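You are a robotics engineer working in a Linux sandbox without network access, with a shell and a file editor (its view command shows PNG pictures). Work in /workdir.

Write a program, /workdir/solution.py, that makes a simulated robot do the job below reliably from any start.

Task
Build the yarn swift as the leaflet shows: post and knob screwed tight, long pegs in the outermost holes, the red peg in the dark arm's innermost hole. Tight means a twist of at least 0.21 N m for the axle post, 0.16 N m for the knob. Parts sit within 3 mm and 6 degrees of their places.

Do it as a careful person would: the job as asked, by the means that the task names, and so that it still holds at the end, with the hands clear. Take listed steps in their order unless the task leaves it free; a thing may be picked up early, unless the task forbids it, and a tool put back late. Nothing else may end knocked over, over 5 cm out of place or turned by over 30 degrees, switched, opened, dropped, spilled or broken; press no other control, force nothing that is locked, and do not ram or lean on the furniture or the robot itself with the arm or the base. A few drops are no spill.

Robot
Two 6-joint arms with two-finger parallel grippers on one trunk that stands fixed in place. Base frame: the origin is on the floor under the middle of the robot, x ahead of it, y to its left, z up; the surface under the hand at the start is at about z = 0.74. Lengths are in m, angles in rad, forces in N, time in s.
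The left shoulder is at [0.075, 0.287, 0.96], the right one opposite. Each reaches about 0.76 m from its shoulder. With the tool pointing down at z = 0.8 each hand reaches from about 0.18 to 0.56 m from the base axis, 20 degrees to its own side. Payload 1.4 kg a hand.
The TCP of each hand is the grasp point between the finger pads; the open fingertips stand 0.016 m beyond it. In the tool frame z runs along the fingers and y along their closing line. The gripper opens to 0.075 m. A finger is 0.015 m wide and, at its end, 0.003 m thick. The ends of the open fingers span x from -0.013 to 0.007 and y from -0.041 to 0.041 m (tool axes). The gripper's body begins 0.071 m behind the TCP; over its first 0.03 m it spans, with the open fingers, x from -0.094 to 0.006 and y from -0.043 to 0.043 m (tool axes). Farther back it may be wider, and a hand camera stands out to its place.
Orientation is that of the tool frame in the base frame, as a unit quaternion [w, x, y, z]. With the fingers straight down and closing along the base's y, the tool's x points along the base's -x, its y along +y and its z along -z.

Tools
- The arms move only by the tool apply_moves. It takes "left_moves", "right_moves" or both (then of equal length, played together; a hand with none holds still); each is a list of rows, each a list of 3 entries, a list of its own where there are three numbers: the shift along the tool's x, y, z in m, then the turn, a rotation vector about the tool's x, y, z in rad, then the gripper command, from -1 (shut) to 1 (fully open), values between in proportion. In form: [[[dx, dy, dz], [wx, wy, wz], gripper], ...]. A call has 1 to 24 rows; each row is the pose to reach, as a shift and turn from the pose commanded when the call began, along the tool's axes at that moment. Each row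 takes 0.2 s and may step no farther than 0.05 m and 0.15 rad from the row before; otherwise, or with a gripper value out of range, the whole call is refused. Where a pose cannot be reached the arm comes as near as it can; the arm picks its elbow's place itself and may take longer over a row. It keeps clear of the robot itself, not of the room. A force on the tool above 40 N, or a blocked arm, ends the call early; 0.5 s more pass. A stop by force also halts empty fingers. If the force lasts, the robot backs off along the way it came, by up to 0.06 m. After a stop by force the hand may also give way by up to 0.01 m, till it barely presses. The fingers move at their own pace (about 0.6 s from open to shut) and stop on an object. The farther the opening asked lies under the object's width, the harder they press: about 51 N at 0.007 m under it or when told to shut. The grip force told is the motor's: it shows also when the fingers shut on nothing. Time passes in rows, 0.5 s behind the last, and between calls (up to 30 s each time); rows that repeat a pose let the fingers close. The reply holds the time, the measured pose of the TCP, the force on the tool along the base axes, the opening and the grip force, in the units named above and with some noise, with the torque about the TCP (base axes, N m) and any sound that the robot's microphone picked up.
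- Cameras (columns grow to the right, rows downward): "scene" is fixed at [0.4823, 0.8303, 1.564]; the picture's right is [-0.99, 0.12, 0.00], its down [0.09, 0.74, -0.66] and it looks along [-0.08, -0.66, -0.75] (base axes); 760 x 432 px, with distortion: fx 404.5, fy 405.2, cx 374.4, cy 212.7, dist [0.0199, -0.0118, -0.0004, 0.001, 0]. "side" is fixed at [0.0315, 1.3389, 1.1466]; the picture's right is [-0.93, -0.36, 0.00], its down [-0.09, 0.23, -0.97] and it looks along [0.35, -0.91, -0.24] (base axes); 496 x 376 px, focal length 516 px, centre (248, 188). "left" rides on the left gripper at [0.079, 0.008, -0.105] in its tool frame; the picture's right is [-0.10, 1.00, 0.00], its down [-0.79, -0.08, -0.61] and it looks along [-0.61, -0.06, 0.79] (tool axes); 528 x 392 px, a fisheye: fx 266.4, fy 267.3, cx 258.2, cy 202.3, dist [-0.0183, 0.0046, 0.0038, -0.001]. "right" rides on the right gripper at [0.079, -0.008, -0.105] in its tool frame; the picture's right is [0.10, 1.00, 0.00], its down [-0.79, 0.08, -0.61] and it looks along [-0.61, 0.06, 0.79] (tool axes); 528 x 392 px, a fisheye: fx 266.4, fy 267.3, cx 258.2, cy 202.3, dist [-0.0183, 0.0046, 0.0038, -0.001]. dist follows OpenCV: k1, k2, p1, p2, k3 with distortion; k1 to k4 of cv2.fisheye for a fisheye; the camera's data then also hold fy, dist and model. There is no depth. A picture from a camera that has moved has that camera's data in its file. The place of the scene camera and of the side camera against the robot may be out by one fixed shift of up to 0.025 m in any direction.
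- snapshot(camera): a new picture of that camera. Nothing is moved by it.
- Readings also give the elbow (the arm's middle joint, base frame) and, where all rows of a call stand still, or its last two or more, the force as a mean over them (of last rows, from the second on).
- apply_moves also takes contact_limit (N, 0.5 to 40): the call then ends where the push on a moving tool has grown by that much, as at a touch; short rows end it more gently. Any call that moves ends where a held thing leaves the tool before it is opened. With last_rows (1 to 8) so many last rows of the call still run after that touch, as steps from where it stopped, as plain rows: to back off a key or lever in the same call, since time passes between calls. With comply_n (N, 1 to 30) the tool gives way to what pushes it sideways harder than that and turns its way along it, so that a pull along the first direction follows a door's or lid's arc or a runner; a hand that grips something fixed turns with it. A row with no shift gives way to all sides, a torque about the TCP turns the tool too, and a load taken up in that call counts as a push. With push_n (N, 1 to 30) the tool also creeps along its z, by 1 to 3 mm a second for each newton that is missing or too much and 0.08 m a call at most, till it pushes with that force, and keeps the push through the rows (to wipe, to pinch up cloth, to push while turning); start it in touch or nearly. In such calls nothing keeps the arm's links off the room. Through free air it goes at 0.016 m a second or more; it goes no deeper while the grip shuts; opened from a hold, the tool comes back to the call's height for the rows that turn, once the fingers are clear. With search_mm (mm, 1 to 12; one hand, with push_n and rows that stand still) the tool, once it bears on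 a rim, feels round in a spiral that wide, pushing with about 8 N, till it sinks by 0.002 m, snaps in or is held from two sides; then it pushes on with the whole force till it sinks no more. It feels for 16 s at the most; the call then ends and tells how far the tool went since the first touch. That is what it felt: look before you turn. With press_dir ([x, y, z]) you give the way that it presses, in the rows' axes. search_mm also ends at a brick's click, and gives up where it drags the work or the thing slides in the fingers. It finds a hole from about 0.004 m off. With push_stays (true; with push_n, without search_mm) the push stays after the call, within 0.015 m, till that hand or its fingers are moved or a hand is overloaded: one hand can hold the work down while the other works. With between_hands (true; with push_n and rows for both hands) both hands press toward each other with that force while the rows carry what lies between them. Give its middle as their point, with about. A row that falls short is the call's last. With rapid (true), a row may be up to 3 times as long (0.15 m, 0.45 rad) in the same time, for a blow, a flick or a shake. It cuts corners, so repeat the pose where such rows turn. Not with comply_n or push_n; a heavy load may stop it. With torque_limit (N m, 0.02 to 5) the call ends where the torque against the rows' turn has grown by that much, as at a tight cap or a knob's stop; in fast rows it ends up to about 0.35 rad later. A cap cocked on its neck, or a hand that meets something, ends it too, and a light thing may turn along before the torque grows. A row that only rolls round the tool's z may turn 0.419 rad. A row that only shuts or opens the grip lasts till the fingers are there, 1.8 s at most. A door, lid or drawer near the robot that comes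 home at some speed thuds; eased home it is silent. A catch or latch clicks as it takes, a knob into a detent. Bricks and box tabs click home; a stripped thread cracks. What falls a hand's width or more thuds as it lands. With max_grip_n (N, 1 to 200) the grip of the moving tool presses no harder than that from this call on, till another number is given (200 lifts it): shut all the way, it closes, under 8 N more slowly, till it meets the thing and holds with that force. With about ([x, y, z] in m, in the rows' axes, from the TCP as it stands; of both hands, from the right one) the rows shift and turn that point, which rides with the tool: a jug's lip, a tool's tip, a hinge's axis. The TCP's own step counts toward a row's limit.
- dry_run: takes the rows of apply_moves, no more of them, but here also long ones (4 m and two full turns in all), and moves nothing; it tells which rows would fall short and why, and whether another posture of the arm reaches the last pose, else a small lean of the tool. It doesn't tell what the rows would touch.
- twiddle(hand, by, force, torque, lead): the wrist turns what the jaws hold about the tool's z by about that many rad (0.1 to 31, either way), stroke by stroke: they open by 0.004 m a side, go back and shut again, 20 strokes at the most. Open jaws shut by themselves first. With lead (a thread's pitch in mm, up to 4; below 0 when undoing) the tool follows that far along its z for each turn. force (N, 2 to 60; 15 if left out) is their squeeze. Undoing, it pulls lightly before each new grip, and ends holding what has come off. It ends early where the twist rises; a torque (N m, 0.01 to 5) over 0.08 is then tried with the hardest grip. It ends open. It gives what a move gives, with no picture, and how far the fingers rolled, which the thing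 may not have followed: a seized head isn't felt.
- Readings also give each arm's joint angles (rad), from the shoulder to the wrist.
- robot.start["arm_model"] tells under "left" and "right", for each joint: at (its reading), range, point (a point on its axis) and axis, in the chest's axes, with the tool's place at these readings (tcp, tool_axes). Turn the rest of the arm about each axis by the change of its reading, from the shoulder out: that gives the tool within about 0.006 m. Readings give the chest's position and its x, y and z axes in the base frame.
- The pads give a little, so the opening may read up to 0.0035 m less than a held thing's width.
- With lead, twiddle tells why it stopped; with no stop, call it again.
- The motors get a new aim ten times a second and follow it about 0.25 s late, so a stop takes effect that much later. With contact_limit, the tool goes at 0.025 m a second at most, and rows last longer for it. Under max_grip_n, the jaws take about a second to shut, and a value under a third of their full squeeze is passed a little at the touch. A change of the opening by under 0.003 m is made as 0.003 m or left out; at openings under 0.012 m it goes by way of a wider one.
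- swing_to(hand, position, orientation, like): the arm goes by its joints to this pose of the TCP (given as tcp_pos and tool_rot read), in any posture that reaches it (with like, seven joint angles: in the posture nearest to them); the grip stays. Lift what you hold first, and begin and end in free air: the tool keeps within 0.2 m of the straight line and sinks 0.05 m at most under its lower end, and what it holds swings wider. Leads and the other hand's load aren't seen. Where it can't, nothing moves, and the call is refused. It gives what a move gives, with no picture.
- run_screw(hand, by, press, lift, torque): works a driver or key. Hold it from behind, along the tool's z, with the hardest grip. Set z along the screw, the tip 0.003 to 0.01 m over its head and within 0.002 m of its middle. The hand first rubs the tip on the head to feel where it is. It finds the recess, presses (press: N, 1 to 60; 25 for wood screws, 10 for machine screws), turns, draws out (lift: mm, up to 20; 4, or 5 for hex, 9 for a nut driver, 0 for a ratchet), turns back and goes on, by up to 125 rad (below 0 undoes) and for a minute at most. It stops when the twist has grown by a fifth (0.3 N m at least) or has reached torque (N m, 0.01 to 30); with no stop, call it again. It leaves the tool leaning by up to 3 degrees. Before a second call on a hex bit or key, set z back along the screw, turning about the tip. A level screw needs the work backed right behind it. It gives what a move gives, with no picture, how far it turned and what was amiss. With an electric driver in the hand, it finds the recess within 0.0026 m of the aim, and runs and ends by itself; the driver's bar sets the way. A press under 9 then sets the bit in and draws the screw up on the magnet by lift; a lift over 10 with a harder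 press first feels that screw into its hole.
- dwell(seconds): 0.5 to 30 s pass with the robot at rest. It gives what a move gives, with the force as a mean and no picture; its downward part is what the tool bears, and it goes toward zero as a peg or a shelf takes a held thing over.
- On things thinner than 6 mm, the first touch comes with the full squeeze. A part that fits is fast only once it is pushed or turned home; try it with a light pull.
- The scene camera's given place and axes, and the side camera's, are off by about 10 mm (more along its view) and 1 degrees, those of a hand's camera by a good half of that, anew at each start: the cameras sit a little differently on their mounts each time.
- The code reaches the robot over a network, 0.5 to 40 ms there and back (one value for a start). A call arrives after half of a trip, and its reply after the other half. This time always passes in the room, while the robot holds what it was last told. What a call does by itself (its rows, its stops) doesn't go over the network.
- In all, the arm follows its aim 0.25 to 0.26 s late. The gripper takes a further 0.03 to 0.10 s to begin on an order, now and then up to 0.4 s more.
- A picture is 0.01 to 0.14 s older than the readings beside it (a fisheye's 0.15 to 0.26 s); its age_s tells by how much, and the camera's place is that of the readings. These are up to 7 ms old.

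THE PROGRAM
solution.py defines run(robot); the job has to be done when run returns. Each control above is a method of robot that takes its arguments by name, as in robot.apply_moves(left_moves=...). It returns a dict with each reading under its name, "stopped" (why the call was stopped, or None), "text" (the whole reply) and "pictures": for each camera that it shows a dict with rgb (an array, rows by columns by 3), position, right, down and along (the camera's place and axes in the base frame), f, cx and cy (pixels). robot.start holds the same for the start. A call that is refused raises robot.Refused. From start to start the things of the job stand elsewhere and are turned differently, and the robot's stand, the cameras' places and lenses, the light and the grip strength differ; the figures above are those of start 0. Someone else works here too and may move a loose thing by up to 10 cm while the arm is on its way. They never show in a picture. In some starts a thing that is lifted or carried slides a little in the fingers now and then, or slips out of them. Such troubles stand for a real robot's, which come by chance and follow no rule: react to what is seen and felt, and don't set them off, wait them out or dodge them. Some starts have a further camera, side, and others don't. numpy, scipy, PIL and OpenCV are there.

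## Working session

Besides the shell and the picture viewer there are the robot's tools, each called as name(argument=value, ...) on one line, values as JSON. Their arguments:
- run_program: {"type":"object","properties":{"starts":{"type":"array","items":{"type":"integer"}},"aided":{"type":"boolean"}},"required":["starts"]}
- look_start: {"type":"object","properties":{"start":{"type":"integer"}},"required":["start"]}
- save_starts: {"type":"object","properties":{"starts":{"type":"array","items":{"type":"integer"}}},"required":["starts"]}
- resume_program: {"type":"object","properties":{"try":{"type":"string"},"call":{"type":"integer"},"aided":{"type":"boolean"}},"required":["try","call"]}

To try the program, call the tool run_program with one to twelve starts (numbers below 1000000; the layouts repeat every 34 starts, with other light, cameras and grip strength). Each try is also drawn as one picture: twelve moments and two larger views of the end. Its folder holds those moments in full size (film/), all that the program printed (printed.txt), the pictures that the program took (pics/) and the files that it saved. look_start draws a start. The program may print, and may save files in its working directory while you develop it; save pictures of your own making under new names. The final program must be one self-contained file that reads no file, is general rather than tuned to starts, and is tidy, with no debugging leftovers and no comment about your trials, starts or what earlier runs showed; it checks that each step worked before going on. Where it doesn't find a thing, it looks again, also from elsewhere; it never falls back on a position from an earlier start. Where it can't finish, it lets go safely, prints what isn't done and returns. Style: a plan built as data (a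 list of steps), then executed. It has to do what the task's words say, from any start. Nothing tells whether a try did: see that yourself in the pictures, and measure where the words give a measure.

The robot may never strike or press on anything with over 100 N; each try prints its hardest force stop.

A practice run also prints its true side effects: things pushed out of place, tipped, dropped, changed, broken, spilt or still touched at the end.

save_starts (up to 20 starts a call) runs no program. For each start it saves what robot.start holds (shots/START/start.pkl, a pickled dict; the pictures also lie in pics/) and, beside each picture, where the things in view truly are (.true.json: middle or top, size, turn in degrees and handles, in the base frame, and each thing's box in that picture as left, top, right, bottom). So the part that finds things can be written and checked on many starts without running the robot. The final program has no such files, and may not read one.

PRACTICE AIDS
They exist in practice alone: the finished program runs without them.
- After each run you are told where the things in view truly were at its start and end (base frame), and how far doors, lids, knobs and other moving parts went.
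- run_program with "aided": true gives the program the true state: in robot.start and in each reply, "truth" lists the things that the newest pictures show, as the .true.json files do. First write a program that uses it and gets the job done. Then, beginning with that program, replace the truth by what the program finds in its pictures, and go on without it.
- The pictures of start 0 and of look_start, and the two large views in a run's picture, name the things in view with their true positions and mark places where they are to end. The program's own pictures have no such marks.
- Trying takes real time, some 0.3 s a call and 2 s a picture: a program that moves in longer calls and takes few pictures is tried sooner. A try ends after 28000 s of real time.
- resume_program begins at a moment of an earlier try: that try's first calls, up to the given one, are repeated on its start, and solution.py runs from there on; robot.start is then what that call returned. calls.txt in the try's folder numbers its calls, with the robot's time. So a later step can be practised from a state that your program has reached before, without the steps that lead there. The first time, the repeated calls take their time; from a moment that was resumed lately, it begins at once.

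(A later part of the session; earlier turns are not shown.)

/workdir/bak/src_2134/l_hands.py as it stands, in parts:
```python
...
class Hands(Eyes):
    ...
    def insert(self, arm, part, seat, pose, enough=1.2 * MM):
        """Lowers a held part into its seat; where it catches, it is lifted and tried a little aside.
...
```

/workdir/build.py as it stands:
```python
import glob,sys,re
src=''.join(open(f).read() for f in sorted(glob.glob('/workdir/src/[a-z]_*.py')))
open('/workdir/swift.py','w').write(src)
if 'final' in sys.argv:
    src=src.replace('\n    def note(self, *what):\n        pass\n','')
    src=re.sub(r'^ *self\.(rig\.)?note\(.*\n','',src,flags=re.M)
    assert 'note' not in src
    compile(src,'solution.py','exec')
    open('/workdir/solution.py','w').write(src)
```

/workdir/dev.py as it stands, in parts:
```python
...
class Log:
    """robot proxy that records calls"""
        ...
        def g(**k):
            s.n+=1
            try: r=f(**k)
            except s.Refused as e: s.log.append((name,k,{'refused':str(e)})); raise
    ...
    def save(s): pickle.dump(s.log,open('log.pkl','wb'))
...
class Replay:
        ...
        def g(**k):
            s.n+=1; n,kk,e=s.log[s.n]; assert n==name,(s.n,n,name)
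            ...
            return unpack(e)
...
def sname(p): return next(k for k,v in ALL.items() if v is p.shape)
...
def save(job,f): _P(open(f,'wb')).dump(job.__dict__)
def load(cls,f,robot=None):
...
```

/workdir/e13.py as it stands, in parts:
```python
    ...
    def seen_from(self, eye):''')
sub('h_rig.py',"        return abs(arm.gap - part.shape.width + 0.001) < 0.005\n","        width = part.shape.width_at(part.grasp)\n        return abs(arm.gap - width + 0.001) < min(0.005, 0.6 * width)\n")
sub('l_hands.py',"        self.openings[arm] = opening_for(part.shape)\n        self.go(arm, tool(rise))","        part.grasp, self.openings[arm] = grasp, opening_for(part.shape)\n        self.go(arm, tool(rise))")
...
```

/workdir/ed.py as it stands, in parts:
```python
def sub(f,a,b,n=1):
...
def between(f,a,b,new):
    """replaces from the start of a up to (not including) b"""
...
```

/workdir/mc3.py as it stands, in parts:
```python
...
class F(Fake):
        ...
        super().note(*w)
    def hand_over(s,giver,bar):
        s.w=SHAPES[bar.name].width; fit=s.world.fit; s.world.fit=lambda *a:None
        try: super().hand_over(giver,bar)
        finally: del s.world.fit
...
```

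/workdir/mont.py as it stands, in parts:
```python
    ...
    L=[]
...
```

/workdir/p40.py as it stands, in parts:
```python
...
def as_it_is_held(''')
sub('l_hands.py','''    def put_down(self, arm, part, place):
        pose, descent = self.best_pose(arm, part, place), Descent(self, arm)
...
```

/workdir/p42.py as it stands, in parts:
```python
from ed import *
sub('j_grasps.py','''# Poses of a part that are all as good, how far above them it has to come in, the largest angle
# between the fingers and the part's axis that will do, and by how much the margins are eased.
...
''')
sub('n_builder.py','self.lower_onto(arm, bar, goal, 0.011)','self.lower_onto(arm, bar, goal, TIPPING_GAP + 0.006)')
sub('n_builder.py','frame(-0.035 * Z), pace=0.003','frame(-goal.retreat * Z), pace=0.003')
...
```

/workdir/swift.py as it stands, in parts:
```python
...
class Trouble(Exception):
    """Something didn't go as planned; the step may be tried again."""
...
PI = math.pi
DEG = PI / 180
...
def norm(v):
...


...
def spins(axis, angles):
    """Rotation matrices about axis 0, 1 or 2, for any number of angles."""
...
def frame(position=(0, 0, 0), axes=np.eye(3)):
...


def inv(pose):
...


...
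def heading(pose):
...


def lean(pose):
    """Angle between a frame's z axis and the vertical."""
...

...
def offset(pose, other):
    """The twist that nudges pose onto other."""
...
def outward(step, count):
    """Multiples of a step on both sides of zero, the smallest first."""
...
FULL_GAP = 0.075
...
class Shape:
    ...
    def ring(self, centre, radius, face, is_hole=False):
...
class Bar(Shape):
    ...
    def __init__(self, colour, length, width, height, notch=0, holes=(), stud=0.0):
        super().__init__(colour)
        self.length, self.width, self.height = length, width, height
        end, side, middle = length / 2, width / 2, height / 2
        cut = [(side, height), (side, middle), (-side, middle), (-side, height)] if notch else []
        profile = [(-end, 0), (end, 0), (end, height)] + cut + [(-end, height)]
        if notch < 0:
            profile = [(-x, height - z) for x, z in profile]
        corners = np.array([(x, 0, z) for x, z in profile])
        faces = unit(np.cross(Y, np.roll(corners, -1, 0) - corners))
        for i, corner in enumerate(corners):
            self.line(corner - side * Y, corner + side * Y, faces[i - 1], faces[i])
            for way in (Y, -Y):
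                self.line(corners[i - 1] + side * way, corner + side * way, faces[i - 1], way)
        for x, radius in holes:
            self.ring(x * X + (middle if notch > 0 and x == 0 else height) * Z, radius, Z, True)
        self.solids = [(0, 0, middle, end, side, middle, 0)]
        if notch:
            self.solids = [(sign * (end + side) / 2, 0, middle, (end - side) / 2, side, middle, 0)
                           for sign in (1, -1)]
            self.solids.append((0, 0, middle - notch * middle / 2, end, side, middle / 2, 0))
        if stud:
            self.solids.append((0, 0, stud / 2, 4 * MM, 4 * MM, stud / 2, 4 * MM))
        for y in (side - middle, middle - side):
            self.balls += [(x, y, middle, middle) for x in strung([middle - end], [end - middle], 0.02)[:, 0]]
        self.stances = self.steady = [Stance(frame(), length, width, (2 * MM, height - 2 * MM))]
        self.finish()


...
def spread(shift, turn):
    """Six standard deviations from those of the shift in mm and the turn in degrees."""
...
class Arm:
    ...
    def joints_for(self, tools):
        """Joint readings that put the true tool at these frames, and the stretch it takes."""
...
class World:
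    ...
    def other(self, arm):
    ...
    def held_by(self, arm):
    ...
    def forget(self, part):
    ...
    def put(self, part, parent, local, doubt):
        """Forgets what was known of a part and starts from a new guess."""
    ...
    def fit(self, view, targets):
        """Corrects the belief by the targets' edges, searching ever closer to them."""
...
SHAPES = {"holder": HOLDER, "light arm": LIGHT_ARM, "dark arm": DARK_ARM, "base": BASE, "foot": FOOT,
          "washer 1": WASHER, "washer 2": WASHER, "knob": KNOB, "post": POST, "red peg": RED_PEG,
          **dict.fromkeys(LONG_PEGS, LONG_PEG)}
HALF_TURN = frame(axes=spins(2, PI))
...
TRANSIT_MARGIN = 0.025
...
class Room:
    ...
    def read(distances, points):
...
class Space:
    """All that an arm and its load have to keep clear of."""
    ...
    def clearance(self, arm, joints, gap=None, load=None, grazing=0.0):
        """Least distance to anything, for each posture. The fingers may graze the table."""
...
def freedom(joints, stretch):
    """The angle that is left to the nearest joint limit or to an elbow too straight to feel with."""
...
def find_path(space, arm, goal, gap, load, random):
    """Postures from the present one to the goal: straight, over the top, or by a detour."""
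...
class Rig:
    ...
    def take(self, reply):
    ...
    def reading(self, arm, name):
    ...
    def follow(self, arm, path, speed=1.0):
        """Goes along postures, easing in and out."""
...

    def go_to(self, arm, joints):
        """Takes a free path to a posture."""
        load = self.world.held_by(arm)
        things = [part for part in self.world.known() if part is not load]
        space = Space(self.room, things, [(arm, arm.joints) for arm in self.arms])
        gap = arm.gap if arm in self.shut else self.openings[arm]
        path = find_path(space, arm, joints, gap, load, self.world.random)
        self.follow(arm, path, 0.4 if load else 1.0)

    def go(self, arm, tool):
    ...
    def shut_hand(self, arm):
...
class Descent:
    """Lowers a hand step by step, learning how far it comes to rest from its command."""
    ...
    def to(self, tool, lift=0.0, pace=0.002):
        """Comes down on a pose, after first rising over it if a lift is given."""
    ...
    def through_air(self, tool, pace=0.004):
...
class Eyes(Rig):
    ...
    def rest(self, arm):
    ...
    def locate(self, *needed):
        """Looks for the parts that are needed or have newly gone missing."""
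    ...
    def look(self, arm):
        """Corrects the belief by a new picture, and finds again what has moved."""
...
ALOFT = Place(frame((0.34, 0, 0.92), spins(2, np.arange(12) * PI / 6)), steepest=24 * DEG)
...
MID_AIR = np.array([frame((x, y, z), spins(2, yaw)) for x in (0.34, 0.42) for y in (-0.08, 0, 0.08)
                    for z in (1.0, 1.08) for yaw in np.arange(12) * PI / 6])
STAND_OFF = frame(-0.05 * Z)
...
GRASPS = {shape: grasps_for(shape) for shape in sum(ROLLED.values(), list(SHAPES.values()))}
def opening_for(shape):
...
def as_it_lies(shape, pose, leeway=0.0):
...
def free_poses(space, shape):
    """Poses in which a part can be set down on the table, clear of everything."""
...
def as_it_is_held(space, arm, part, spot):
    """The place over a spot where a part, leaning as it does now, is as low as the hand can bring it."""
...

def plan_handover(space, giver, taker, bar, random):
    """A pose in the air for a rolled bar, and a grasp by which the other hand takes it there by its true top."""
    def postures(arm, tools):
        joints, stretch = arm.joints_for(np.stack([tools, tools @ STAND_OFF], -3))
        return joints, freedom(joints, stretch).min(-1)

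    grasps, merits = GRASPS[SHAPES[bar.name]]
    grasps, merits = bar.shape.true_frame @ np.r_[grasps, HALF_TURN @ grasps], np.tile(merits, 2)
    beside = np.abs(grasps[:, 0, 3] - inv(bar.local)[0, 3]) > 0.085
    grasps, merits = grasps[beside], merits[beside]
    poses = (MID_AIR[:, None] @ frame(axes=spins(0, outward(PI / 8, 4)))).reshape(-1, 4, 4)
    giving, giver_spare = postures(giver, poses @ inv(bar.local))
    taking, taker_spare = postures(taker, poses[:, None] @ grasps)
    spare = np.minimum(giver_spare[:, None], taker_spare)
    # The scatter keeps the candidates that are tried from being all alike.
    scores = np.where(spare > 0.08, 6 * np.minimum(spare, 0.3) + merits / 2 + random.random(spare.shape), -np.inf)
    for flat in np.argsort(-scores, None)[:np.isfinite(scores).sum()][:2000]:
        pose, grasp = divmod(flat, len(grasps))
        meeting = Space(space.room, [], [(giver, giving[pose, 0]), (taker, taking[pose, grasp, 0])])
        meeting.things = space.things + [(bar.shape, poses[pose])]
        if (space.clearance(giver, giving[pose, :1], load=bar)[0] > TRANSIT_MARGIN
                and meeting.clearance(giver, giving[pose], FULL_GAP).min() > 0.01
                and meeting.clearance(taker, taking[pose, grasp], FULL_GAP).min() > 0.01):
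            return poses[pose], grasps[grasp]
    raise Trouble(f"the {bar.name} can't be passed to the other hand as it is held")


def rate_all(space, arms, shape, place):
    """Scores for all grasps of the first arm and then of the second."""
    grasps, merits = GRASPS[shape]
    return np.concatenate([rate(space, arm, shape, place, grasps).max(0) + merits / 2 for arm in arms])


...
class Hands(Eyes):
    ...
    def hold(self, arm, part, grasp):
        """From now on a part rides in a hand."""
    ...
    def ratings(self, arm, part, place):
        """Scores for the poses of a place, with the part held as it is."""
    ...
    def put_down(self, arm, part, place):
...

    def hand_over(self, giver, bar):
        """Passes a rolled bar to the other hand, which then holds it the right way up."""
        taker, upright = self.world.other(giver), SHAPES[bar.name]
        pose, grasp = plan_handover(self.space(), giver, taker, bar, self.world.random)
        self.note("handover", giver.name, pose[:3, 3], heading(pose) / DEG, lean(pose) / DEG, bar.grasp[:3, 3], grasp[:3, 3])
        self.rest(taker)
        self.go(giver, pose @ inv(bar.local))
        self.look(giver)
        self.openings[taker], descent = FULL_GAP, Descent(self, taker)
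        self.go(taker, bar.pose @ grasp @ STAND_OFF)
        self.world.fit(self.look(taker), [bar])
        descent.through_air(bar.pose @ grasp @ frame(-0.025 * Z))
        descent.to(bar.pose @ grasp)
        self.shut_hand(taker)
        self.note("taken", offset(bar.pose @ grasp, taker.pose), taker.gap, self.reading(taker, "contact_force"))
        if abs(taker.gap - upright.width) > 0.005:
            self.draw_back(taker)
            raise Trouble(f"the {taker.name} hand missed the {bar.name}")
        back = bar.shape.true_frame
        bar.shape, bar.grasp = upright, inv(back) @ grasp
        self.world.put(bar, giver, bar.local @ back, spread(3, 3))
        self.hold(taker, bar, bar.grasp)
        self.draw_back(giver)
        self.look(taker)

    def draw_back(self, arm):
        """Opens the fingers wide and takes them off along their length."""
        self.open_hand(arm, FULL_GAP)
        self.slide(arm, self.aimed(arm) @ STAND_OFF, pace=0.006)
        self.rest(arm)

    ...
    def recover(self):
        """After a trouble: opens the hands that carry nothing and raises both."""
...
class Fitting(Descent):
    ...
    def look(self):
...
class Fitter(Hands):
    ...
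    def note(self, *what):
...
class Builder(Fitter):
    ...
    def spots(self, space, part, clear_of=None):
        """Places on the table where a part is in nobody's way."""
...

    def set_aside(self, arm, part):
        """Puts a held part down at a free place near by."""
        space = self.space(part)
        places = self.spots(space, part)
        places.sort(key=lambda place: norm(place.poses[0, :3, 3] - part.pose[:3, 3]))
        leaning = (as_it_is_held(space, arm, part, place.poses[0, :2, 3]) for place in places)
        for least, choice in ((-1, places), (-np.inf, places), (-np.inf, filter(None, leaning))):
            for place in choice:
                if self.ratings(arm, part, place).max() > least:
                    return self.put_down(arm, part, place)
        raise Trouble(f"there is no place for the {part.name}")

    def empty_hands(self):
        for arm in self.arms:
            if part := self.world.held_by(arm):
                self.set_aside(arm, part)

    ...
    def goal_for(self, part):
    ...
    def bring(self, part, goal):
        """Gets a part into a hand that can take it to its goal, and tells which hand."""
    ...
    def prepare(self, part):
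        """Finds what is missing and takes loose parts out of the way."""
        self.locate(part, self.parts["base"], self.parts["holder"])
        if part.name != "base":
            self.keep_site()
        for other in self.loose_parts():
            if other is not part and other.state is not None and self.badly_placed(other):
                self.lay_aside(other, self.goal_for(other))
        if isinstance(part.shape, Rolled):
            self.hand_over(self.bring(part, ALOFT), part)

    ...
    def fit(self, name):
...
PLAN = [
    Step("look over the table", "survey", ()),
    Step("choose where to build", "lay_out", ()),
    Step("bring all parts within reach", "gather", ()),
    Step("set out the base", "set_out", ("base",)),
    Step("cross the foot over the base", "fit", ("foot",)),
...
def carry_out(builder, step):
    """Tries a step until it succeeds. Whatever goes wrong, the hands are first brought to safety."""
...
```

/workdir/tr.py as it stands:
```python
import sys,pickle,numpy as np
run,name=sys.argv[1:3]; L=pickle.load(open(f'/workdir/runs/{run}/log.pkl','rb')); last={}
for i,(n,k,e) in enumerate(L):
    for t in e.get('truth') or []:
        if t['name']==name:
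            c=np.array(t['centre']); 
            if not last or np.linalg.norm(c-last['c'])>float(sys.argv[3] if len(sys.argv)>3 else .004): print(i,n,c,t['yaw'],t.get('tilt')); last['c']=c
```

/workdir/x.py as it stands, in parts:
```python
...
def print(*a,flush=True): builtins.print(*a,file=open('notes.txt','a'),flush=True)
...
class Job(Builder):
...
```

View /workdir/v/a.png

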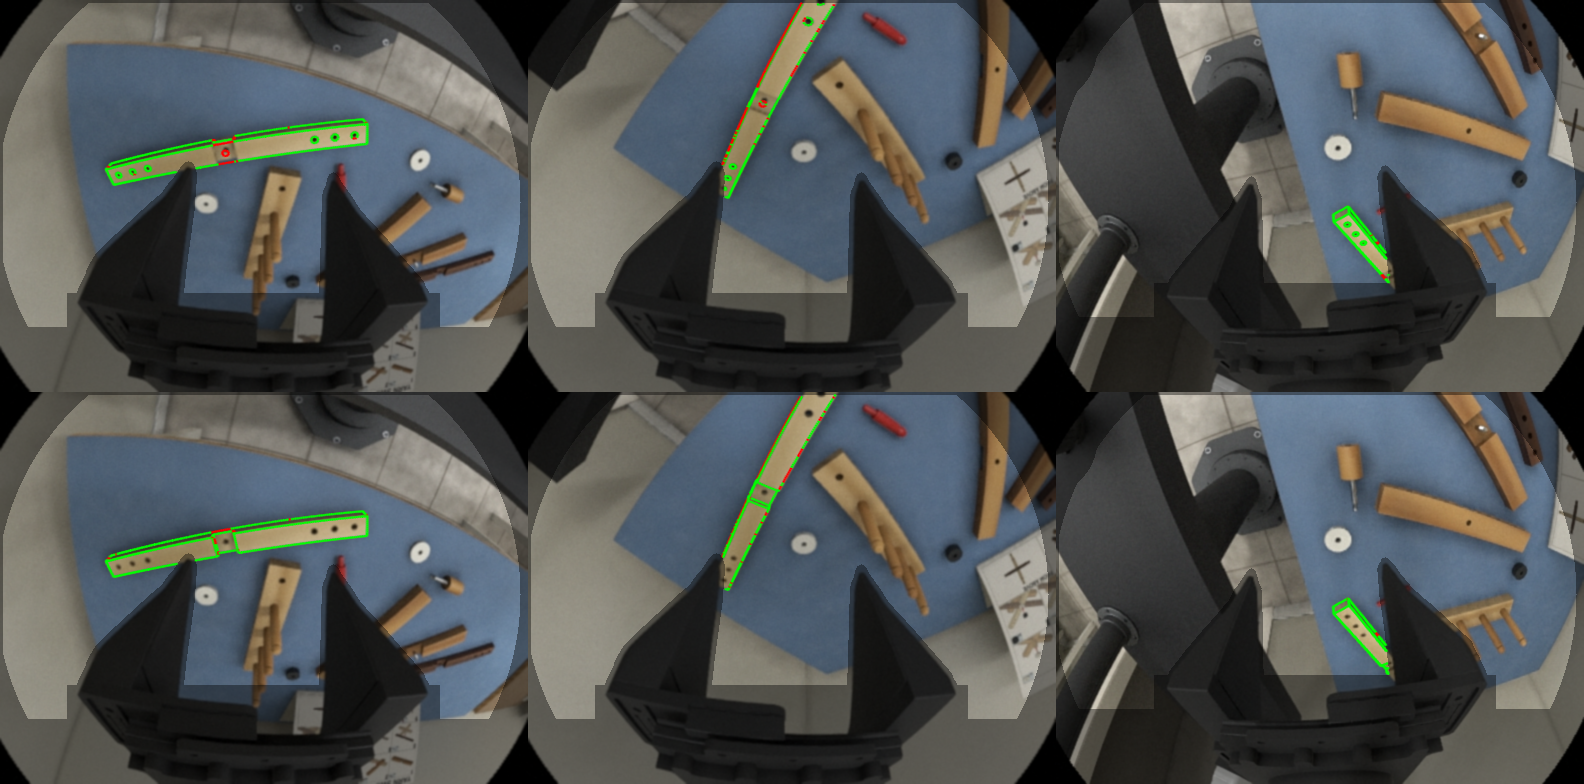

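```bash
cd /workdir && python3 tr.py 043_start13 'short peg' | head; python3 tr.py 043_start13 'dark arm' | sed -n 5,16p; sed -n 22,66p src/c_shapes.py; sed -n 172,184p src/c_shapes.py; grep -n "def place_at" -A8 src/*.py
```

```text
0 start [ 0.43  -0.209  0.779] -90.0 0
145 apply_moves [ 0.431 -0.204  0.779] -91.0 2
135 apply_moves [0.419 0.092 0.988] -118.0 42
140 apply_moves [ 0.545 -0.098  0.937] -153.0 72
141 apply_moves [ 0.562 -0.269  0.802] -178.0 90
143 apply_moves [ 0.575 -0.271  0.766] -179.0 90
144 apply_moves [ 0.575 -0.271  0.756] -179.0 90
162 apply_moves [ 0.563 -0.272  0.8  ] -179.0 90
164 apply_moves [ 0.441 -0.12   1.051] -179.0 77
165 apply_moves [ 0.345 -0.088  1.009] -179.0 69
176 apply_moves [0.532 0.048 0.895] -123.0 34
177 apply_moves [0.593 0.292 0.775] -66.0 1
180 apply_moves [0.594 0.295 0.752] -66.0 1
181 apply_moves [0.598 0.294 0.75 ] -66.0 1
class Shape:
    """Edges to look for and solids to avoid. The origin is the middle of the underside."""

    def __init__(self, colour):
        self.colour = colour
        self.edges, self.flanks, self.heads, self.solids, self.balls = [], [], [], [], []

    def line(self, start, end, face, other_face):
        count = max(2, int(norm(end - start) / EDGE_SPACING))
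        for share in (np.arange(count) + 0.5) / count:
            self.edges.append([start + share * (end - start), unit(end - start), face, other_face])

    def ring(self, centre, radius, face, is_hole=False):
        count = max(10, int(2 * PI * radius / EDGE_SPACING))
        for turn in spins(2, np.arange(count) * 2 * PI / count):
            self.edges.append([centre + radius * turn[:, 0], turn[:, 1], face,
                               face if is_hole else turn[:, 0]])

    def finish(self):
        self.edges, self.solids, self.balls = map(np.array, (self.edges, self.solids, self.balls))
        top = (self.solids[:, 2] + self.solids[:, 5]).max()
        sides = (np.abs(self.solids[:, :2]) + self.solids[:, 3:5]).max(0)
        self.bounds = np.r_[0, 0, top / 2, sides, top / 2, 0]

    def width_at(self, grasp):
        height = apply(grasp, 0.01 * Z)[2]
        return next((2 * radius for radius, low, high in self.flanks if low <= height <= high), self.width)

    def seen_from(self, eye):
        """Points on the edges that face the eye, their ways, outer sides and outline flags."""
        points, ways, face, other_face = self.edges.transpose(1, 0, 2)
        first, second = (((eye - points) * n).sum(1) > 0 for n in (face, other_face))
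        kept = first | second
        found = [(points[kept], ways[kept], (face + other_face)[kept], (first ^ second)[kept])]
        for radius, low, high in self.flanks:
            if radius < norm(eye[:2]):
                heights = strung(low * Z, high * Z, EDGE_SPACING)[1:-1]
                for sign in (1, -1):
                    angle = math.atan2(eye[1], eye[0]) + sign * math.acos(radius / norm(eye[:2]))
                    out = spins(2, angle)[:, 0] + 0 * heights
                    found.append((heights + radius * out, Z + 0 * out, out,
                                  np.full(len(out), radius > 4 * MM)))
        for radius, height in self.heads:
            sight = unit(eye - height * Z)
            across, angles = unit(np.cross(Z, sight)), np.linspace(0.2, PI - 0.2, 8)[:, None]


OUTER_HOLE, INNER_HOLE = 0.19, 0.075
ARM_HOLES = [(0, 4.5 * MM)] + [(sign * x, 5 * MM) for sign in (1, -1) for x in (OUTER_HOLE, 0.16, 0.13)]
BASE = Bar(WOOD, 0.3, 0.04, 0.024, 1, stud=0.036)
FOOT = Bar(WOOD, 0.3, 0.04, 0.024, -1, [(0, 4.5 * MM)])
DARK_ARM = Bar(WALNUT, 0.42, 0.032, 0.02, 1, ARM_HOLES)
LIGHT_ARM = Bar(MAPLE, 0.42, 0.032, 0.02, -1, ARM_HOLES)
# How else a bar may land: on its side or on its back. The base's stud keeps it off its back.
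ROLLED = {bar: [Rolled(bar, quarters) for quarters in ((1,) if bar is BASE else (1, 2))]
          for bar in (BASE, FOOT, DARK_ARM, LIGHT_ARM)}
HOLDER = Bar(BEECH, 0.27, 0.05, 0.022)
WASHER = Turned(WHITE, [(0.02, 0, 0.008)], 4.5 * MM)
src/m_fitting.py:19:def place_at(parts, part, seat):
src/m_fitting.py-20-    pose = parts[seat.parent].pose @ seat.local
src/m_fitting.py-21-    return Place(equivalents(part.shape, pose), seat.depth + 0.02, STEEPEST.get(part.shape, PI))
src/m_fitting.py-22-
src/m_fitting.py-23-
src/m_fitting.py-24-def seated(part, seat):
src/m_fitting.py-25-    """The pose in its seat that is nearest to a part's own."""
src/m_fitting.py-26-    turn = heading(inv(seat.local) @ part.local)
src/m_fitting.py-27-    turns_freely = part.shape.round or part.shape is DARK_ARM
```

```bash
cd /workdir && export OMP_NUM_THREADS=1 && python3 - <<'EOF'
from ed import *
sub('c_shapes.py','''            self.ring(x * X + (middle if notch > 0 and x == 0 else height) * Z, radius, Z, True)
''','''            for face, z in ((1, height), (-1, 0)):
                self.ring(x * X + (middle if notch == face and x == 0 else z) * Z, radius, face * Z, True)
''')
sub('j_grasps.py','def plan_handover(space, giver, taker, bar, random):','def plan_handover(space, giver, taker, bar, goal, random):')
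sub('j_grasps.py','''    grasps, merits = GRASPS[SHAPES[bar.name]]
    grasps, merits = bar.shape''','''    upright = SHAPES[bar.name]
    grasps, merits = GRASPS[upright][0], np.maximum(rate_all(space, [taker], upright, goal), GRASPS[upright][1] - 4)
    grasps, merits = bar.shape''')
between('l_hands.py','    def hand_over(','    def draw_back','''    def hand_over(self, giver, bar, goal):
        """Passes a rolled bar to the other hand, which then holds it the right way up for its goal."""
        world, upright, true_frame = self.world, SHAPES[bar.name], bar.shape.true_frame
        taker = world.other(giver)
        pose, grasp = plan_handover(self.space(), giver, taker, bar, goal, world.random)
        self.note("handover", giver.name, pose[:3, 3], heading(pose) / DEG, lean(pose) / DEG, bar.grasp[:3, 3], grasp[:3, 3])
        self.rest(taker)
        self.go(giver, pose @ inv(bar.local))
        self.look(giver)
        self.openings[taker], descent = FULL_GAP, Descent(self, taker)
        self.go(taker, bar.pose @ grasp @ STAND_OFF)
        world.fit(self.look(taker), [bar])
        descent.through_air(bar.pose @ grasp @ frame(-0.025 * Z))
        descent.to(bar.pose @ grasp)
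        self.shut_hand(taker)
        self.note("taken", offset(bar.pose @ grasp, taker.pose), taker.gap, self.reading(taker, "contact_force"))
        if abs(taker.gap - upright.width) > 0.005:
            self.draw_back(taker)
            raise Trouble(f"the {taker.name} hand missed the {bar.name}")
        bar.shape, bar.grasp, self.openings[taker] = upright, inv(true_frame) @ grasp, opening_for(upright)
        world.put(bar, giver, bar.local @ true_frame, spread(3, 3))
        self.hold(taker, bar, bar.grasp)
        self.draw_back(giver)
        self.look(taker)

''')
sub('n_builder.py','self.hand_over(self.bring(part, ALOFT), part)','self.hand_over(self.bring(part, ALOFT), part, self.goal_for(part))')
between('n_builder.py','    def set_aside(','    def empty_hands','''    def set_aside(self, arm, part):
        """Puts a held part down at a free place near by; in the way of later steps only if there is no other."""
        space = self.space(part)
        anywhere = [as_it_lies(part.shape, pose) for pose in free_poses(space, part.shape)]
        for places in (self.spots(space, part), anywhere):
            places.sort(key=lambda place: norm(place.poses[0, :3, 3] - part.pose[:3, 3]))
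            leaning = (as_it_is_held(space, arm, part, place.poses[0, :2, 3]) for place in places)
            for least, choice in ((-1, places), (-np.inf, places), (-np.inf, filter(None, leaning))):
                for place in choice:
                    if self.ratings(arm, part, place).max() > least:
                        return self.put_down(arm, part, place)
        raise Trouble(f"there is no place for the {part.name}")

''')
EOF
python3 build.py; sed -i 's/def hand_over(s,giver,bar):/def hand_over(s,giver,bar,goal):/; s/super().hand_over(giver,bar)/super().hand_over(giver,bar,goal)/' mc3.py
cat > t43.py <<'EOF'
"""merits of the three ways to lie in logged cycle runs (views replayed from the log)"""
from dev import *
import swift
EOF
for a in "7 dark_arm 1" "8 light_arm 2" "4 foot 2"; do set -- $a; V=1 timeout 190 python3 mc3.py $1 "${2/_/ }" $3 1 0 7 13 21 24 28 | sed -E "s/\('tip', '(left|right)'[^)]*\)/\1/" | cut -c1-120; done
```

```text
0 [0.46 0.32] 172 ok 1s ['hop', left, 'hop']
7 [0.56 0.27] -173 ok 2s ['hop', left, 'hop']
13 [0.48 0.32] 178 ok 2s ['hop', left, 'hop']
21 [0.46 0.33] 7 ok 2s ['hop', left]
24 [0.44 0.37] 176 ok 2s ['hop', left, 'hop']
28 [0.49 0.39] -51 ok 2s ['hop', left]
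dark arm 1 6 of 6
0 [0.45 0.4 ] -176 ok 1s ['hop', left]
7 [0.53 0.31] -18 ok 6s ['hop', 'hop', left, 'hop']
13 [0.41 0.36] -170 ok 2s ['hop', left, 'hop']
21 [0.48 0.36] 18 ok 11s ['hop', left, 'hop']
24 [0.46 0.52] -160 ok 3s ['hop', left, 'hop', 'hop']
28 [0.47 0.39] 172 ok 4s ['hop', left, 'hop', 'hop']
light arm 2 6 of 6
7 [ 0.49 -0.16] -168 ok 1s ['hop', right]
0 [0.3  0.11] -101 ok 1s ['hop', right]
21 [0.58 0.02] -57 ok 1s ['hop', left, 'hop']
13 [ 0.41 -0.12] 173 ok 1s ['hop', left]
28 [0.42 0.09] -160 ok 1s ['hop', left]
24 [0.4  0.02] 171 ok 1s ['hop', left, 'hop']
foot 2 6 of 6
```

```bash
cd /workdir && cat > solution.py <<'EOF'
import sys; sys.path.insert(0,'/workdir')
from x import *
def overturn(j,name,Q):
    """turns a bar the wrong way up by a handover, and forgets it"""
    p=j.parts[name]; bar=SHAPES[name]; rolled=ROLLED[bar][Q-1]; keep=GRASPS[bar]
    GRASPS[bar]=GRASPS[ROLLED[FOOT if bar is BASE else bar][1]]
    try:
        j.locate(p); arm=j.bring(p,ALOFT)
        bar.true_frame=inv(rolled.true_frame); SHAPES[name]=rolled
        j.hand_over(arm,p,ALOFT)
    finally: SHAPES[name]=bar; GRASPS[bar]=keep
    j.empty_hands(); j.world.forget(p); p.has_fallen=True; j.locate(p)
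    print('ROLL',j.robot.n,Q,sname(p)); builtins.print('made',Q,'seen',sname(p),end='; ')
def run(robot):
    L=Log(robot); j=Job(L); r=np.random.default_rng()
    try:
        for st in PLAN[:9]:
            name=st.arguments[0] if st.arguments else ''
            if name in ('foot','dark arm','light arm'):
                for _ in range(2):
                    try: overturn(j,name,int(r.integers(1,3))); break
                    except Exception as e:
                        print('TROUBLE',name,traceback.format_exc()); builtins.print('test trouble',e,end='; ')
                        with suppress(Exception): j.recover(); j.empty_hands()
            if not carry_out(j,st): builtins.print('GAVE UP',st.text); break
        carry_out(j,PLAN[-1])
    finally: L.save()
EOF
```

```text
(no output)
```

run_program(starts=[0,13,21,28], aided=true)

```text
start 0: the program ran to its end; ended at 1159 s after 486 calls; force stops 0; side effects: none; picture: runs/044_start0/film.png
truly, at the start (base frame, m): swift base middle [0.398, 0.281, 0.758], turned -166.0 degrees; cross foot middle [0.247, 0.044, 0.752], turned 91.0 degrees; glide washer middle [0.589, 0.14, 0.744], turned 98.0 degrees; glide washer middle [0.385, -0.408, 0.744], turned 55.0 degrees; dark arm middle [0.505, 0.394, 0.75], turned 4.0 degrees; light arm middle [0.489, 0.517, 0.75], turned 16.0 degrees; long peg middle [0.466, -0.202, 0.803], turned -73.0 degrees; long peg middle [0.519, -0.185, 0.803], turned -73.0 degrees; long peg middle [0.571, -0.169, 0.803], turned -73.0 degrees; long peg middle [0.624, -0.153, 0.803], turned -73.0 degrees; short peg middle [0.414, -0.218, 0.779], turned -73.0 degrees; axle post middle [0.399, -0.309, 0.755], turned -166.0 degrees; knob middle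 [0.343, 0.161, 0.75], turned 155.0 degrees; peg holder middle [0.519, -0.185, 0.751], turned -73.0 degrees
truly, at the end (base frame, m): swift base middle [0.388, 0.148, 0.758], turned 107.0 degrees; cross foot middle [0.388, 0.148, 0.752], turned 18.0 degrees; glide washer middle [0.589, 0.14, 0.744], turned 98.0 degrees; glide washer middle [0.389, 0.148, 0.813], turned -76.0 degrees; dark arm middle [0.389, 0.148, 0.827], turned 128.0 degrees; light arm middle [0.389, 0.148, 0.827], turned 38.0 degrees; long peg middle [0.466, -0.202, 0.803], turned -73.0 degrees; long peg middle [0.519, -0.185, 0.803], turned -73.0 degrees; long peg middle [0.571, -0.169, 0.803], turned -73.0 degrees; long peg middle [0.624, -0.153, 0.803], turned -73.0 degrees; short peg middle [0.414, -0.218, 0.779], turned -73.0 degrees; axle post middle [0.388, 0.148, 0.811], turned 103.0 degrees; knob middle [0.28, 0.517, 0.75], turned -145.0 degrees; peg holder middle [0.519, -0.185, 0.751], turned -73.0 degrees
made 2 seen foot/2; made 1 seen dark arm/1; made 2 seen light arm/2;

start 13: the program ran to its end; ended at 1084 s after 481 calls; force stops 0; side effects: none; picture: runs/044_start13/film.png
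truly, at the start (base frame, m): swift base middle [0.561, 0.154, 0.758], turned 125.0 degrees; cross foot middle [0.432, -0.082, 0.752], turned -2.0 degrees; glide washer middle [0.509, -0.333, 0.744], turned 158.0 degrees; glide washer middle [0.33, 0.003, 0.744], turned -8.0 degrees; dark arm middle [0.511, 0.386, 0.75], turned 3.0 degrees; light arm middle [0.61, 0.52, 0.75], turned -20.0 degrees; long peg middle [0.485, -0.209, 0.803], turned -90.0 degrees; long peg middle [0.54, -0.209, 0.803], turned -90.0 degrees; long peg middle [0.595, -0.209, 0.803], turned -90.0 degrees; long peg middle [0.65, -0.209, 0.803], turned -90.0 degrees; short peg middle [0.43, -0.209, 0.779], turned -90.0 degrees; axle post middle [0.365, 0.094, 0.755], turned -93.0 degrees; knob middle [0.686, -0.117, 0.75], turned -35.0 degrees; peg holder middle [0.54, -0.209, 0.751], turned -90.0 degrees
truly, at the end (base frame, m): swift base middle [0.418, 0.186, 0.758], turned 179.0 degrees; cross foot middle [0.418, 0.187, 0.752], turned -91.0 degrees; glide washer middle [0.509, -0.333, 0.744], turned 158.0 degrees; glide washer middle [0.418, 0.187, 0.813], turned -10.0 degrees; dark arm middle [0.417, 0.187, 0.827], turned -161.0 degrees; light arm middle [0.417, 0.187, 0.827], turned 109.0 degrees; long peg middle [0.485, -0.209, 0.803], turned -90.0 degrees; long peg middle [0.54, -0.209, 0.803], turned -90.0 degrees; long peg middle [0.595, -0.209, 0.803], turned -90.0 degrees; long peg middle [0.65, -0.209, 0.803], turned -90.0 degrees; short peg middle [0.43, -0.209, 0.779], turned -90.0 degrees; axle post middle [0.418, 0.186, 0.811], turned 93.0 degrees; knob middle [0.686, -0.117, 0.75], turned -35.0 degrees; peg holder middle [0.54, -0.209, 0.751], turned -90.0 degrees
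made 1 seen foot/1; cross the foot over the base: the foot has moved
made 1 seen dark arm/1; test trouble the right arm was stopped on its way; test trouble the right arm was stopped on its way;

start 21: the program ran to its end; ended at 1375 s after 571 calls; force stops 0; side effects: none; picture: runs/044_start21/film.png
truly, at the start (base frame, m): swift base middle [0.532, 0.117, 0.758], turned 113.0 degrees; cross foot middle [0.704, -0.005, 0.752], turned 96.0 degrees; glide washer middle [0.315, -0.226, 0.744], turned 171.0 degrees; glide washer middle [0.511, -0.122, 0.744], turned 145.0 degrees; dark arm middle [0.502, 0.307, 0.75], turned 2.0 degrees; light arm middle [0.556, 0.451, 0.75], turned -175.0 degrees; long peg middle [0.443, -0.25, 0.803], turned -92.0 degrees; long peg middle [0.498, -0.251, 0.803], turned -92.0 degrees; long peg middle [0.553, -0.253, 0.803], turned -92.0 degrees; long peg middle [0.608, -0.254, 0.803], turned -92.0 degrees; short peg middle [0.388, -0.248, 0.779], turned -92.0 degrees; axle post middle [0.368, -0.093, 0.755], turned -19.0 degrees; knob middle [0.534, -0.358, 0.75], turned -115.0 degrees; peg holder middle [0.498, -0.251, 0.751], turned -92.0 degrees
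truly, at the end (base frame, m): swift base middle [0.392, 0.125, 0.758], turned -132.0 degrees; cross foot middle [0.392, 0.125, 0.752], turned 138.0 degrees; glide washer middle [0.511, -0.122, 0.744], turned 145.0 degrees; dark arm middle [0.392, 0.125, 0.827], turned 67.0 degrees; light arm middle [0.393, 0.125, 0.827], turned 157.0 degrees; long peg middle [0.443, -0.25, 0.803], turned -92.0 degrees; long peg middle [0.498, -0.251, 0.803], turned -92.0 degrees; long peg middle [0.553, -0.253, 0.803], turned -92.0 degrees; long peg middle [0.608, -0.254, 0.803], turned -92.0 degrees; short peg middle [0.388, -0.248, 0.779], turned -92.0 degrees; axle post middle [0.392, 0.125, 0.811], turned 86.0 degrees; knob middle [0.534, -0.358, 0.75], turned -115.0 degrees; peg holder middle [0.498, -0.251, 0.751], turned -92.0 degrees
made 2 seen foot/2; made 1 seen dark arm/1; made 2 seen light arm/2; cross the light arm over it: no free way for the right arm
cross the light arm over it: no free way for the right arm
cross the light arm over it: no free way for the right arm
cross the light arm over it: no free way for the right arm

start 28: the program ran to its end; ended at 1165 s after 495 calls; force stops 0; side effects: none; picture: runs/044_start28/film.png
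truly, at the start (base frame, m): swift base middle [0.435, 0.292, 0.758], turned 49.0 degrees; cross foot middle [0.432, 0.039, 0.752], turned 13.0 degrees; glide washer middle [0.5, -0.057, 0.744], turned 85.0 degrees; glide washer middle [0.678, 0.071, 0.744], turned -79.0 degrees; dark arm middle [0.429, 0.493, 0.75], turned 0.0 degrees; light arm middle [0.548, 0.656, 0.75], turned -15.0 degrees; long peg middle [0.414, -0.161, 0.803], turned -96.0 degrees; long peg middle [0.469, -0.167, 0.803], turned -96.0 degrees; long peg middle [0.524, -0.173, 0.803], turned -96.0 degrees; long peg middle [0.578, -0.179, 0.803], turned -96.0 degrees; short peg middle [0.36, -0.155, 0.779], turned -96.0 degrees; axle post middle [0.483, -0.266, 0.755], turned 4.0 degrees; knob middle [0.675, -0.005, 0.75], turned 11.0 degrees; peg holder middle [0.469, -0.167, 0.751], turned -96.0 degrees
truly, at the end (base frame, m): swift base middle [0.404, 0.156, 0.758], turned 17.0 degrees; cross foot middle [0.404, 0.155, 0.752], turned -73.0 degrees; glide washer middle [0.404, 0.156, 0.813], turned 58.0 degrees; glide washer middle [0.678, 0.071, 0.744], turned -79.0 degrees; dark arm middle [0.405, 0.156, 0.827], turned 37.0 degrees; light arm middle [0.404, 0.155, 0.827], turned -53.0 degrees; long peg middle [0.414, -0.161, 0.803], turned -96.0 degrees; long peg middle [0.469, -0.167, 0.803], turned -96.0 degrees; long peg middle [0.524, -0.173, 0.803], turned -96.0 degrees; long peg middle [0.578, -0.179, 0.803], turned -96.0 degrees; short peg middle [0.36, -0.155, 0.779], turned -96.0 degrees; axle post middle [0.404, 0.156, 0.811], turned -95.0 degrees; knob middle [0.399, -0.04, 0.75], turned -50.0 degrees; peg holder middle [0.469, -0.167, 0.751], turned -96.0 degrees
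set out the base: the left arm was stopped on its way
set out the base: the left arm was stopped on its way
made 1 seen foot/1; made 2 seen dark arm/2; test trouble the light arm can't be passed to the other hand as it is held; test trouble no free way for the left arm;
```

```bash
cd /workdir; for r in 13 21 28; do echo == $r; grep -E "STOP|hop|handover|taken|ROLL|Trouble|in (hand_over|draw_back|put_down|pick|rest|reach_for)" runs/044_start$r/notes.txt | cut -c1-250 | tail -$([ $r = 21 ] && echo 12 || echo 17); done; grep STOP runs/044_start28/notes.txt | cut -c1-120
```

```text
== 13
ROLL 356 1 dark arm/1
[356] hop dark arm right [0.095 0.    0.019] 2.88 [0.34 0.   0.92]
[365] handover right [0.34 0.   1.  ] 180.0 45.0 [0.095 0.    0.019] [-0.082 -0.009  0.016]
[373] taken [-0.1 -0.7 -2.1 -0.1  0.3 -0.1] 0.032 [-4.8  1.5 -0.5]
[403] hop light arm left [-0.113  0.     0.02 ] 2.88 [0.34 0.   0.92]
[412] handover left [0.42 0.08 1.08] -150.0 90.0 [-0.113  0.     0.02 ] [0.082 0.    0.001]
[420] STOP None ['right hand out of reach, approached as far as the arm can: row 5 (row 5: joint 4, 5 at its end (1 is at the shoulder); short by 0.005 m and 0.07 rad)', "right joints allow a turn about the tool's z of: [0.698, -3.491]"]
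  File "/workdir/swift.py", line 2199, in hand_over
    raise Trouble(f"the {arm.name} arm was stopped on its way")
swift.Trouble: the right arm was stopped on its way
[433] hop light arm right [-0.088  0.     0.02 ] 2.88 [0.34 0.   0.92]
[443] handover right [0.34 0.   1.  ] 30.0 22.5 [-0.088  0.     0.02 ] [0.104 0.003 0.01 ]
[444] STOP stopped in row 4 (right hand): the held thing left the tool; the commanded pose is now the measured one ["right joints allow a turn about the tool's z of: [2.094, -2.094]", 'stopped in row 4 (right hand): the held thing left the tool; the 
  File "/workdir/swift.py", line 2194, in hand_over
    raise Trouble(f"the {arm.name} arm was stopped on its way")
swift.Trouble: the right arm was stopped on its way
[457] hop light arm left [-0.032 -0.     0.019] 3.142 [0.408 0.188 0.817]
== 21
[430] hop light arm left [-0.088 -0.     0.02 ] 2.88 [0.34 0.   0.92]
[440] handover left [ 0.42 -0.08  1.08] 0.0 90.0 [-0.088 -0.     0.02 ] [0.088 0.    0.001]
[449] taken [ 0.6  0.1 -0.4  0.2  0.1  0. ] 0.032 [0.3 0.2 0. ]
ROLL 471 2 light arm/2
[471] hop light arm right [0.082 0.    0.019] 2.88 [0.34 0.   0.92]
[481] handover right [0.42 0.   1.  ] -30.0 90.0 [0.082 0.    0.019] [-0.039 -0.    -0.   ]
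[484] handover right [0.42 0.   1.  ] -30.0 90.0 [0.082 0.    0.019] [-0.039 -0.    -0.   ]
[501] hop light arm right [0.082 0.    0.019] 2.88 [0.34 0.   0.92]
[511] handover right [0.42 0.   1.08] -30.0 90.0 [0.082 0.    0.019] [-0.039 -0.    -0.   ]
[514] handover right [ 0.42 -0.08  1.08] -30.0 90.0 [0.082 0.    0.019] [-0.039 -0.    -0.   ]
[517] handover right [0.42 0.   1.08] -30.0 90.0 [0.082 0.    0.019] [-0.039 -0.    -0.   ]
[528] taken [ 0.9 -0.1 -0.2  0.2  0.4 -0.2] 0.032 [-0.8 -0.8 -0.6]
== 28
[367] handover left [0.42 0.08 1.08] -150.0 90.0 [-0.088  0.     0.02 ] [ 0.089  0.    -0.   ]
[376] taken [ 0.4  0.7  0.2  0.2  0.2 -0.2] 0.032 [-0.5 -1.7  0.5]
ROLL 397 2 dark arm/2
[397] hop dark arm right [ 0.088 -0.     0.02 ] 2.88 [0.34 0.   0.92]
[407] handover right [0.42 0.   1.08] -30.0 90.0 [ 0.088 -0.     0.02 ] [-0.004 -0.    -0.   ]
[417] taken [ 1.3  0.4 -0.5  0.2 -0.1  0.3] 0.031 [-0.3  1.2  1. ]
[438] hop light arm left [-0.082  0.     0.019] 2.88 [0.34 0.   0.92]
  File "/workdir/swift.py", line 2191, in hand_over
    pose, grasp = plan_handover(self.space(), giver, taker, bar, goal, world.random)
  File "/workdir/swift.py", line 1971, in plan_handover
    raise Trouble(f"the {bar.name} can't be passed to the other hand as it is held")
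swift.Trouble: the light arm can't be passed to the other hand as it is held
[451] handover left [0.34 0.08 1.  ] -150.0 45.0 [-0.082  0.     0.019] [0.089 0.004 0.01 ]
  File "/workdir/swift.py", line 2194, in hand_over
    raise Trouble(f"no free way for the {arm.name} arm")
swift.Trouble: no free way for the left arm
[465] hop light arm left [-0.039  0.     0.02 ] 2.618 [0.392 0.157 0.817]
[40] STOP stopped in row 12 (left hand): the held thing left the tool; the commanded pose is now the measured one ["left
[60] STOP stopped in row 7 (left hand): the held thing left the tool; the commanded pose is now the measured one ["left 
```

```bash
cd /workdir && export OMP_NUM_THREADS=1 && cp swift.py bak/swift_044.py && (timeout 280 python3 mc3.py 8 'light arm' 2 4 21 28 | sed -E "s/\('tip', '(left|right)'[^)]*\)/\1/" | cut -c1-140); python3 - <<'EOF'
from ed import *
between('j_grasps.py','def plan_handover(','def rate_all(','''def handovers(space, giver, taker, bar, goal):
    """Poses in the air for a rolled bar, the best first, each with the other hand's grasp on its true top."""
    def postures(arm, tools):
        joints, stretch = arm.joints_for(np.stack([tools, tools @ STAND_OFF], -3))
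        spare = freedom(joints, stretch).min(-1)
        return joints, np.where(spare > 0.1, 6 * np.minimum(spare, 0.3), -np.inf)

    def hands_apart(pose, give, take):
        meeting = Space(space.room, [], [(giver, give[0]), (taker, take[0])])
        meeting.things = space.things + [(bar.shape, pose)]
        return all(meeting.clearance(arm, joints, FULL_GAP).min() > 0.01
                   for arm, joints in ((giver, give), (taker, take)))

    upright = SHAPES[bar.name]
    grasps, merits = GRASPS[upright]
    merits = np.tile(np.maximum(rate_all(space, [taker], upright, goal), merits - 4), 2)
    grasps = bar.shape.true_frame @ np.r_[grasps, HALF_TURN @ grasps]
    merits[np.abs(grasps[:, 0, 3] - inv(bar.local)[0, 3]) < 0.085] = -np.inf
    poses = (MID_AIR[:, None] @ frame(axes=spins(0, outward(PI / 8, 4)))).reshape(-1, 4, 4)
    giving, giver_ease = postures(giver, poses @ inv(bar.local))
    taking, taker_ease = postures(taker, poses[:, None] @ grasps)
    scores = (giver_ease - 0.2 * norm(giving[:, 0] - giver.joints))[:, None] + taker_ease + merits / 2
    for index in ranked(scores.max(1)):
        if space.clearance(giver, giving[index, :1], load=bar)[0] > TRANSIT_MARGIN:
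            for choice in ranked(scores[index]):
                if hands_apart(poses[index], giving[index], taking[index, choice]):
                    yield poses[index], grasps[choice]
                    break


def ranked(scores):
    """Indices of the finite scores, the best first."""
    return np.argsort(-scores)[:np.isfinite(scores).sum()]


''')
sub('h_rig.py','''    def go_to(self, arm, joints):
        """Takes a free path to a posture."""
''','''    def way_to(self, arm, joints):
        """A free path to a posture."""
''')
sub('h_rig.py','''        path = find_path(space, arm, joints, gap, load, self.world.random)
        self.follow(arm, path, 0.4 if load else 1.0)
''','''        return find_path(space, arm, joints, gap, load, self.world.random)

    def go_to(self, arm, joints):
        self.follow(arm, self.way_to(arm, joints), 0.4 if self.world.held_by(arm) else 1.0)
''')
sub('l_hands.py','''        pose, grasp = plan_handover(self.space(), giver, taker, bar, goal, world.random)
''','''        self.rest(taker)
        for pose, grasp in islice(handovers(self.space(), giver, taker, bar, goal), 15):
            with suppress(Trouble):
                path = self.way_to(giver, giver.joints_for(pose @ inv(bar.local))[0])
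                break
        else:
            raise Trouble(f"the {bar.name} can't be passed to the other hand as it is held")
''')
sub('l_hands.py','''        self.rest(taker)
        self.go(giver, pose @ inv(bar.local))
''','''        self.follow(giver, path, 0.3)
''')
EOF
python3 build.py; grep -n "def ranked\|go_to(" src/*.py; (V=1 timeout 280 python3 mc3.py 8 'light arm' 2 4 21 28 | sed -E "s/\('tip', '(left|right)'[^)]*\)/\1/" | cut -c1-140)
```

```text
light arm 2 8 of 8
src/h_rig.py:87:    def go_to(self, arm, joints):
src/h_rig.py:91:        self.go_to(arm, np.clip(arm.joints_for(tool)[0], LOWEST + 0.01, HIGHEST - 0.01))
src/j_grasps.py:232:def ranked(scores):
28 [0.47 0.39] 172 ok 5s ['hop', left, 'hop', 'hop']
28 [0.43 0.4 ] 8 ok 2s ['hop', left, 'hop']
28 [0.49 0.37] 147 ok 5s ['hop', left, 'hop', 'hop']
21 [0.48 0.36] 18 ok 12s ['hop', left, 'hop']
21 [0.51 0.45] -170 ok 3s ['hop', left, 'hop']
28 [0.57 0.5 ] -66 ok 10s ['drag', 'hop', left, 'hop', 'hop']
21 [0.51 0.36] 8 ok 7s ['hop', left, 'hop']
21 [0.53 0.38] -22 ok 2s ['hop', left, 'hop']
light arm 2 8 of 8
```

```bash
cd /workdir && export OMP_NUM_THREADS=1 && sed -n 66,85p dev.py | cut -c1-200; cp swift.py /tmp/swift_new.py; cp bak/swift_044.py swift.py; cat > t42.py <<'EOF'
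from dev import *
class J(Builder):
    def note(s,*w):
        if w[0]=='handover' and s.robot.n==481: save(s,'/tmp/h481.pkl'); print('saved'); raise SystemExit
src=open('solution.py').read().split('from x import *')[1].split('def run')[0].replace('builtins.','')
exec(src)
j=J(Replay('runs/044_start21')); Q={'foot':2,'dark arm':1,'light arm':2}
for st in PLAN[:9]:
    name=st.arguments[0] if st.arguments else ''
    if name in Q: overturn(j,name,Q[name])
    carry_out(j,st)
EOF
timeout 560 python3 t42.py 2>&1 | tail -5; cp /tmp/swift_new.py swift.py
```

```text
def sname(p): return next(k for k,v in ALL.items() if v is p.shape)
Arm.shape=None
class _P(pickle.Pickler):
    def persistent_id(s,o):
        if isinstance(o,Shape): return next(k for k,v in ALL.items() if v is o)
        if isinstance(o,(Log,Replay)): return 'robot'
class _U(pickle.Unpickler):
    def persistent_load(s,k): return s.robot if k=='robot' else ALL[k]
def save(job,f): _P(open(f,'wb')).dump(job.__dict__)
def load(cls,f,robot=None):
    u=_U(open(f,'rb')); u.robot=robot; job=cls.__new__(cls); job.__dict__.update(u.load()); return job
Body.in_doubt=False; Body.grasp=None
Body.has_fallen=False; Builder.setbacks=0
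ROLL 119 2 foot/2
made 2 seen foot/2; ROLL 390 1 dark arm/1
made 1 seen dark arm/1; ROLL 471 2 light arm/2
made 2 seen light arm/2; saved
```

```bash
cd /workdir && export OMP_NUM_THREADS=1 && cat > t44.py <<'EOF'
from dev import *
j=load(Builder,'/tmp/h481.pkl'); bar=j.parts['light arm']; g=bar.parent; t=j.world.other(g)
print(g.name,g.joints.round(2),g.pose[:3,3])
for pose,grasp in islice(handovers(j.space(),g,t,bar,j.goal_for(bar)),8):
    t0=time.time(); q=g.joints_for(pose@inv(bar.local))[0]
    try: n=len(j.way_to(g,q))
    except Trouble as e: n=e
    print(pose[:3,3],round(heading(pose)/DEG),q.round(2),n,round(time.time()-t0,1))
EOF
python3 t44.py
```

```text
right [ 0.56  0.41  2.22  0.62  1.79 -1.02] [ 0.314 -0.235  0.793]
[0.42 0.   1.08] -30 [ 0.18  0.4   1.92 -0.79  0.45  1.56] no free way for the right arm 13.4
[0.42 0.   1.  ] -30 [ 0.18  0.58  2.02 -1.07  0.46  1.56] no free way for the right arm 14.0
[ 0.42 -0.08  1.08] -30 [-0.01  0.37  1.95 -0.79  0.26  1.55] no free way for the right arm 13.7
[ 0.42 -0.08  1.  ] -30 [-0.01  0.56  2.05 -1.08  0.26  1.55] no free way for the right arm 13.8
[0.34 0.   1.08] -30 [ 0.22  0.13  2.27 -0.87  0.5   1.56] no free way for the right arm 13.3
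```

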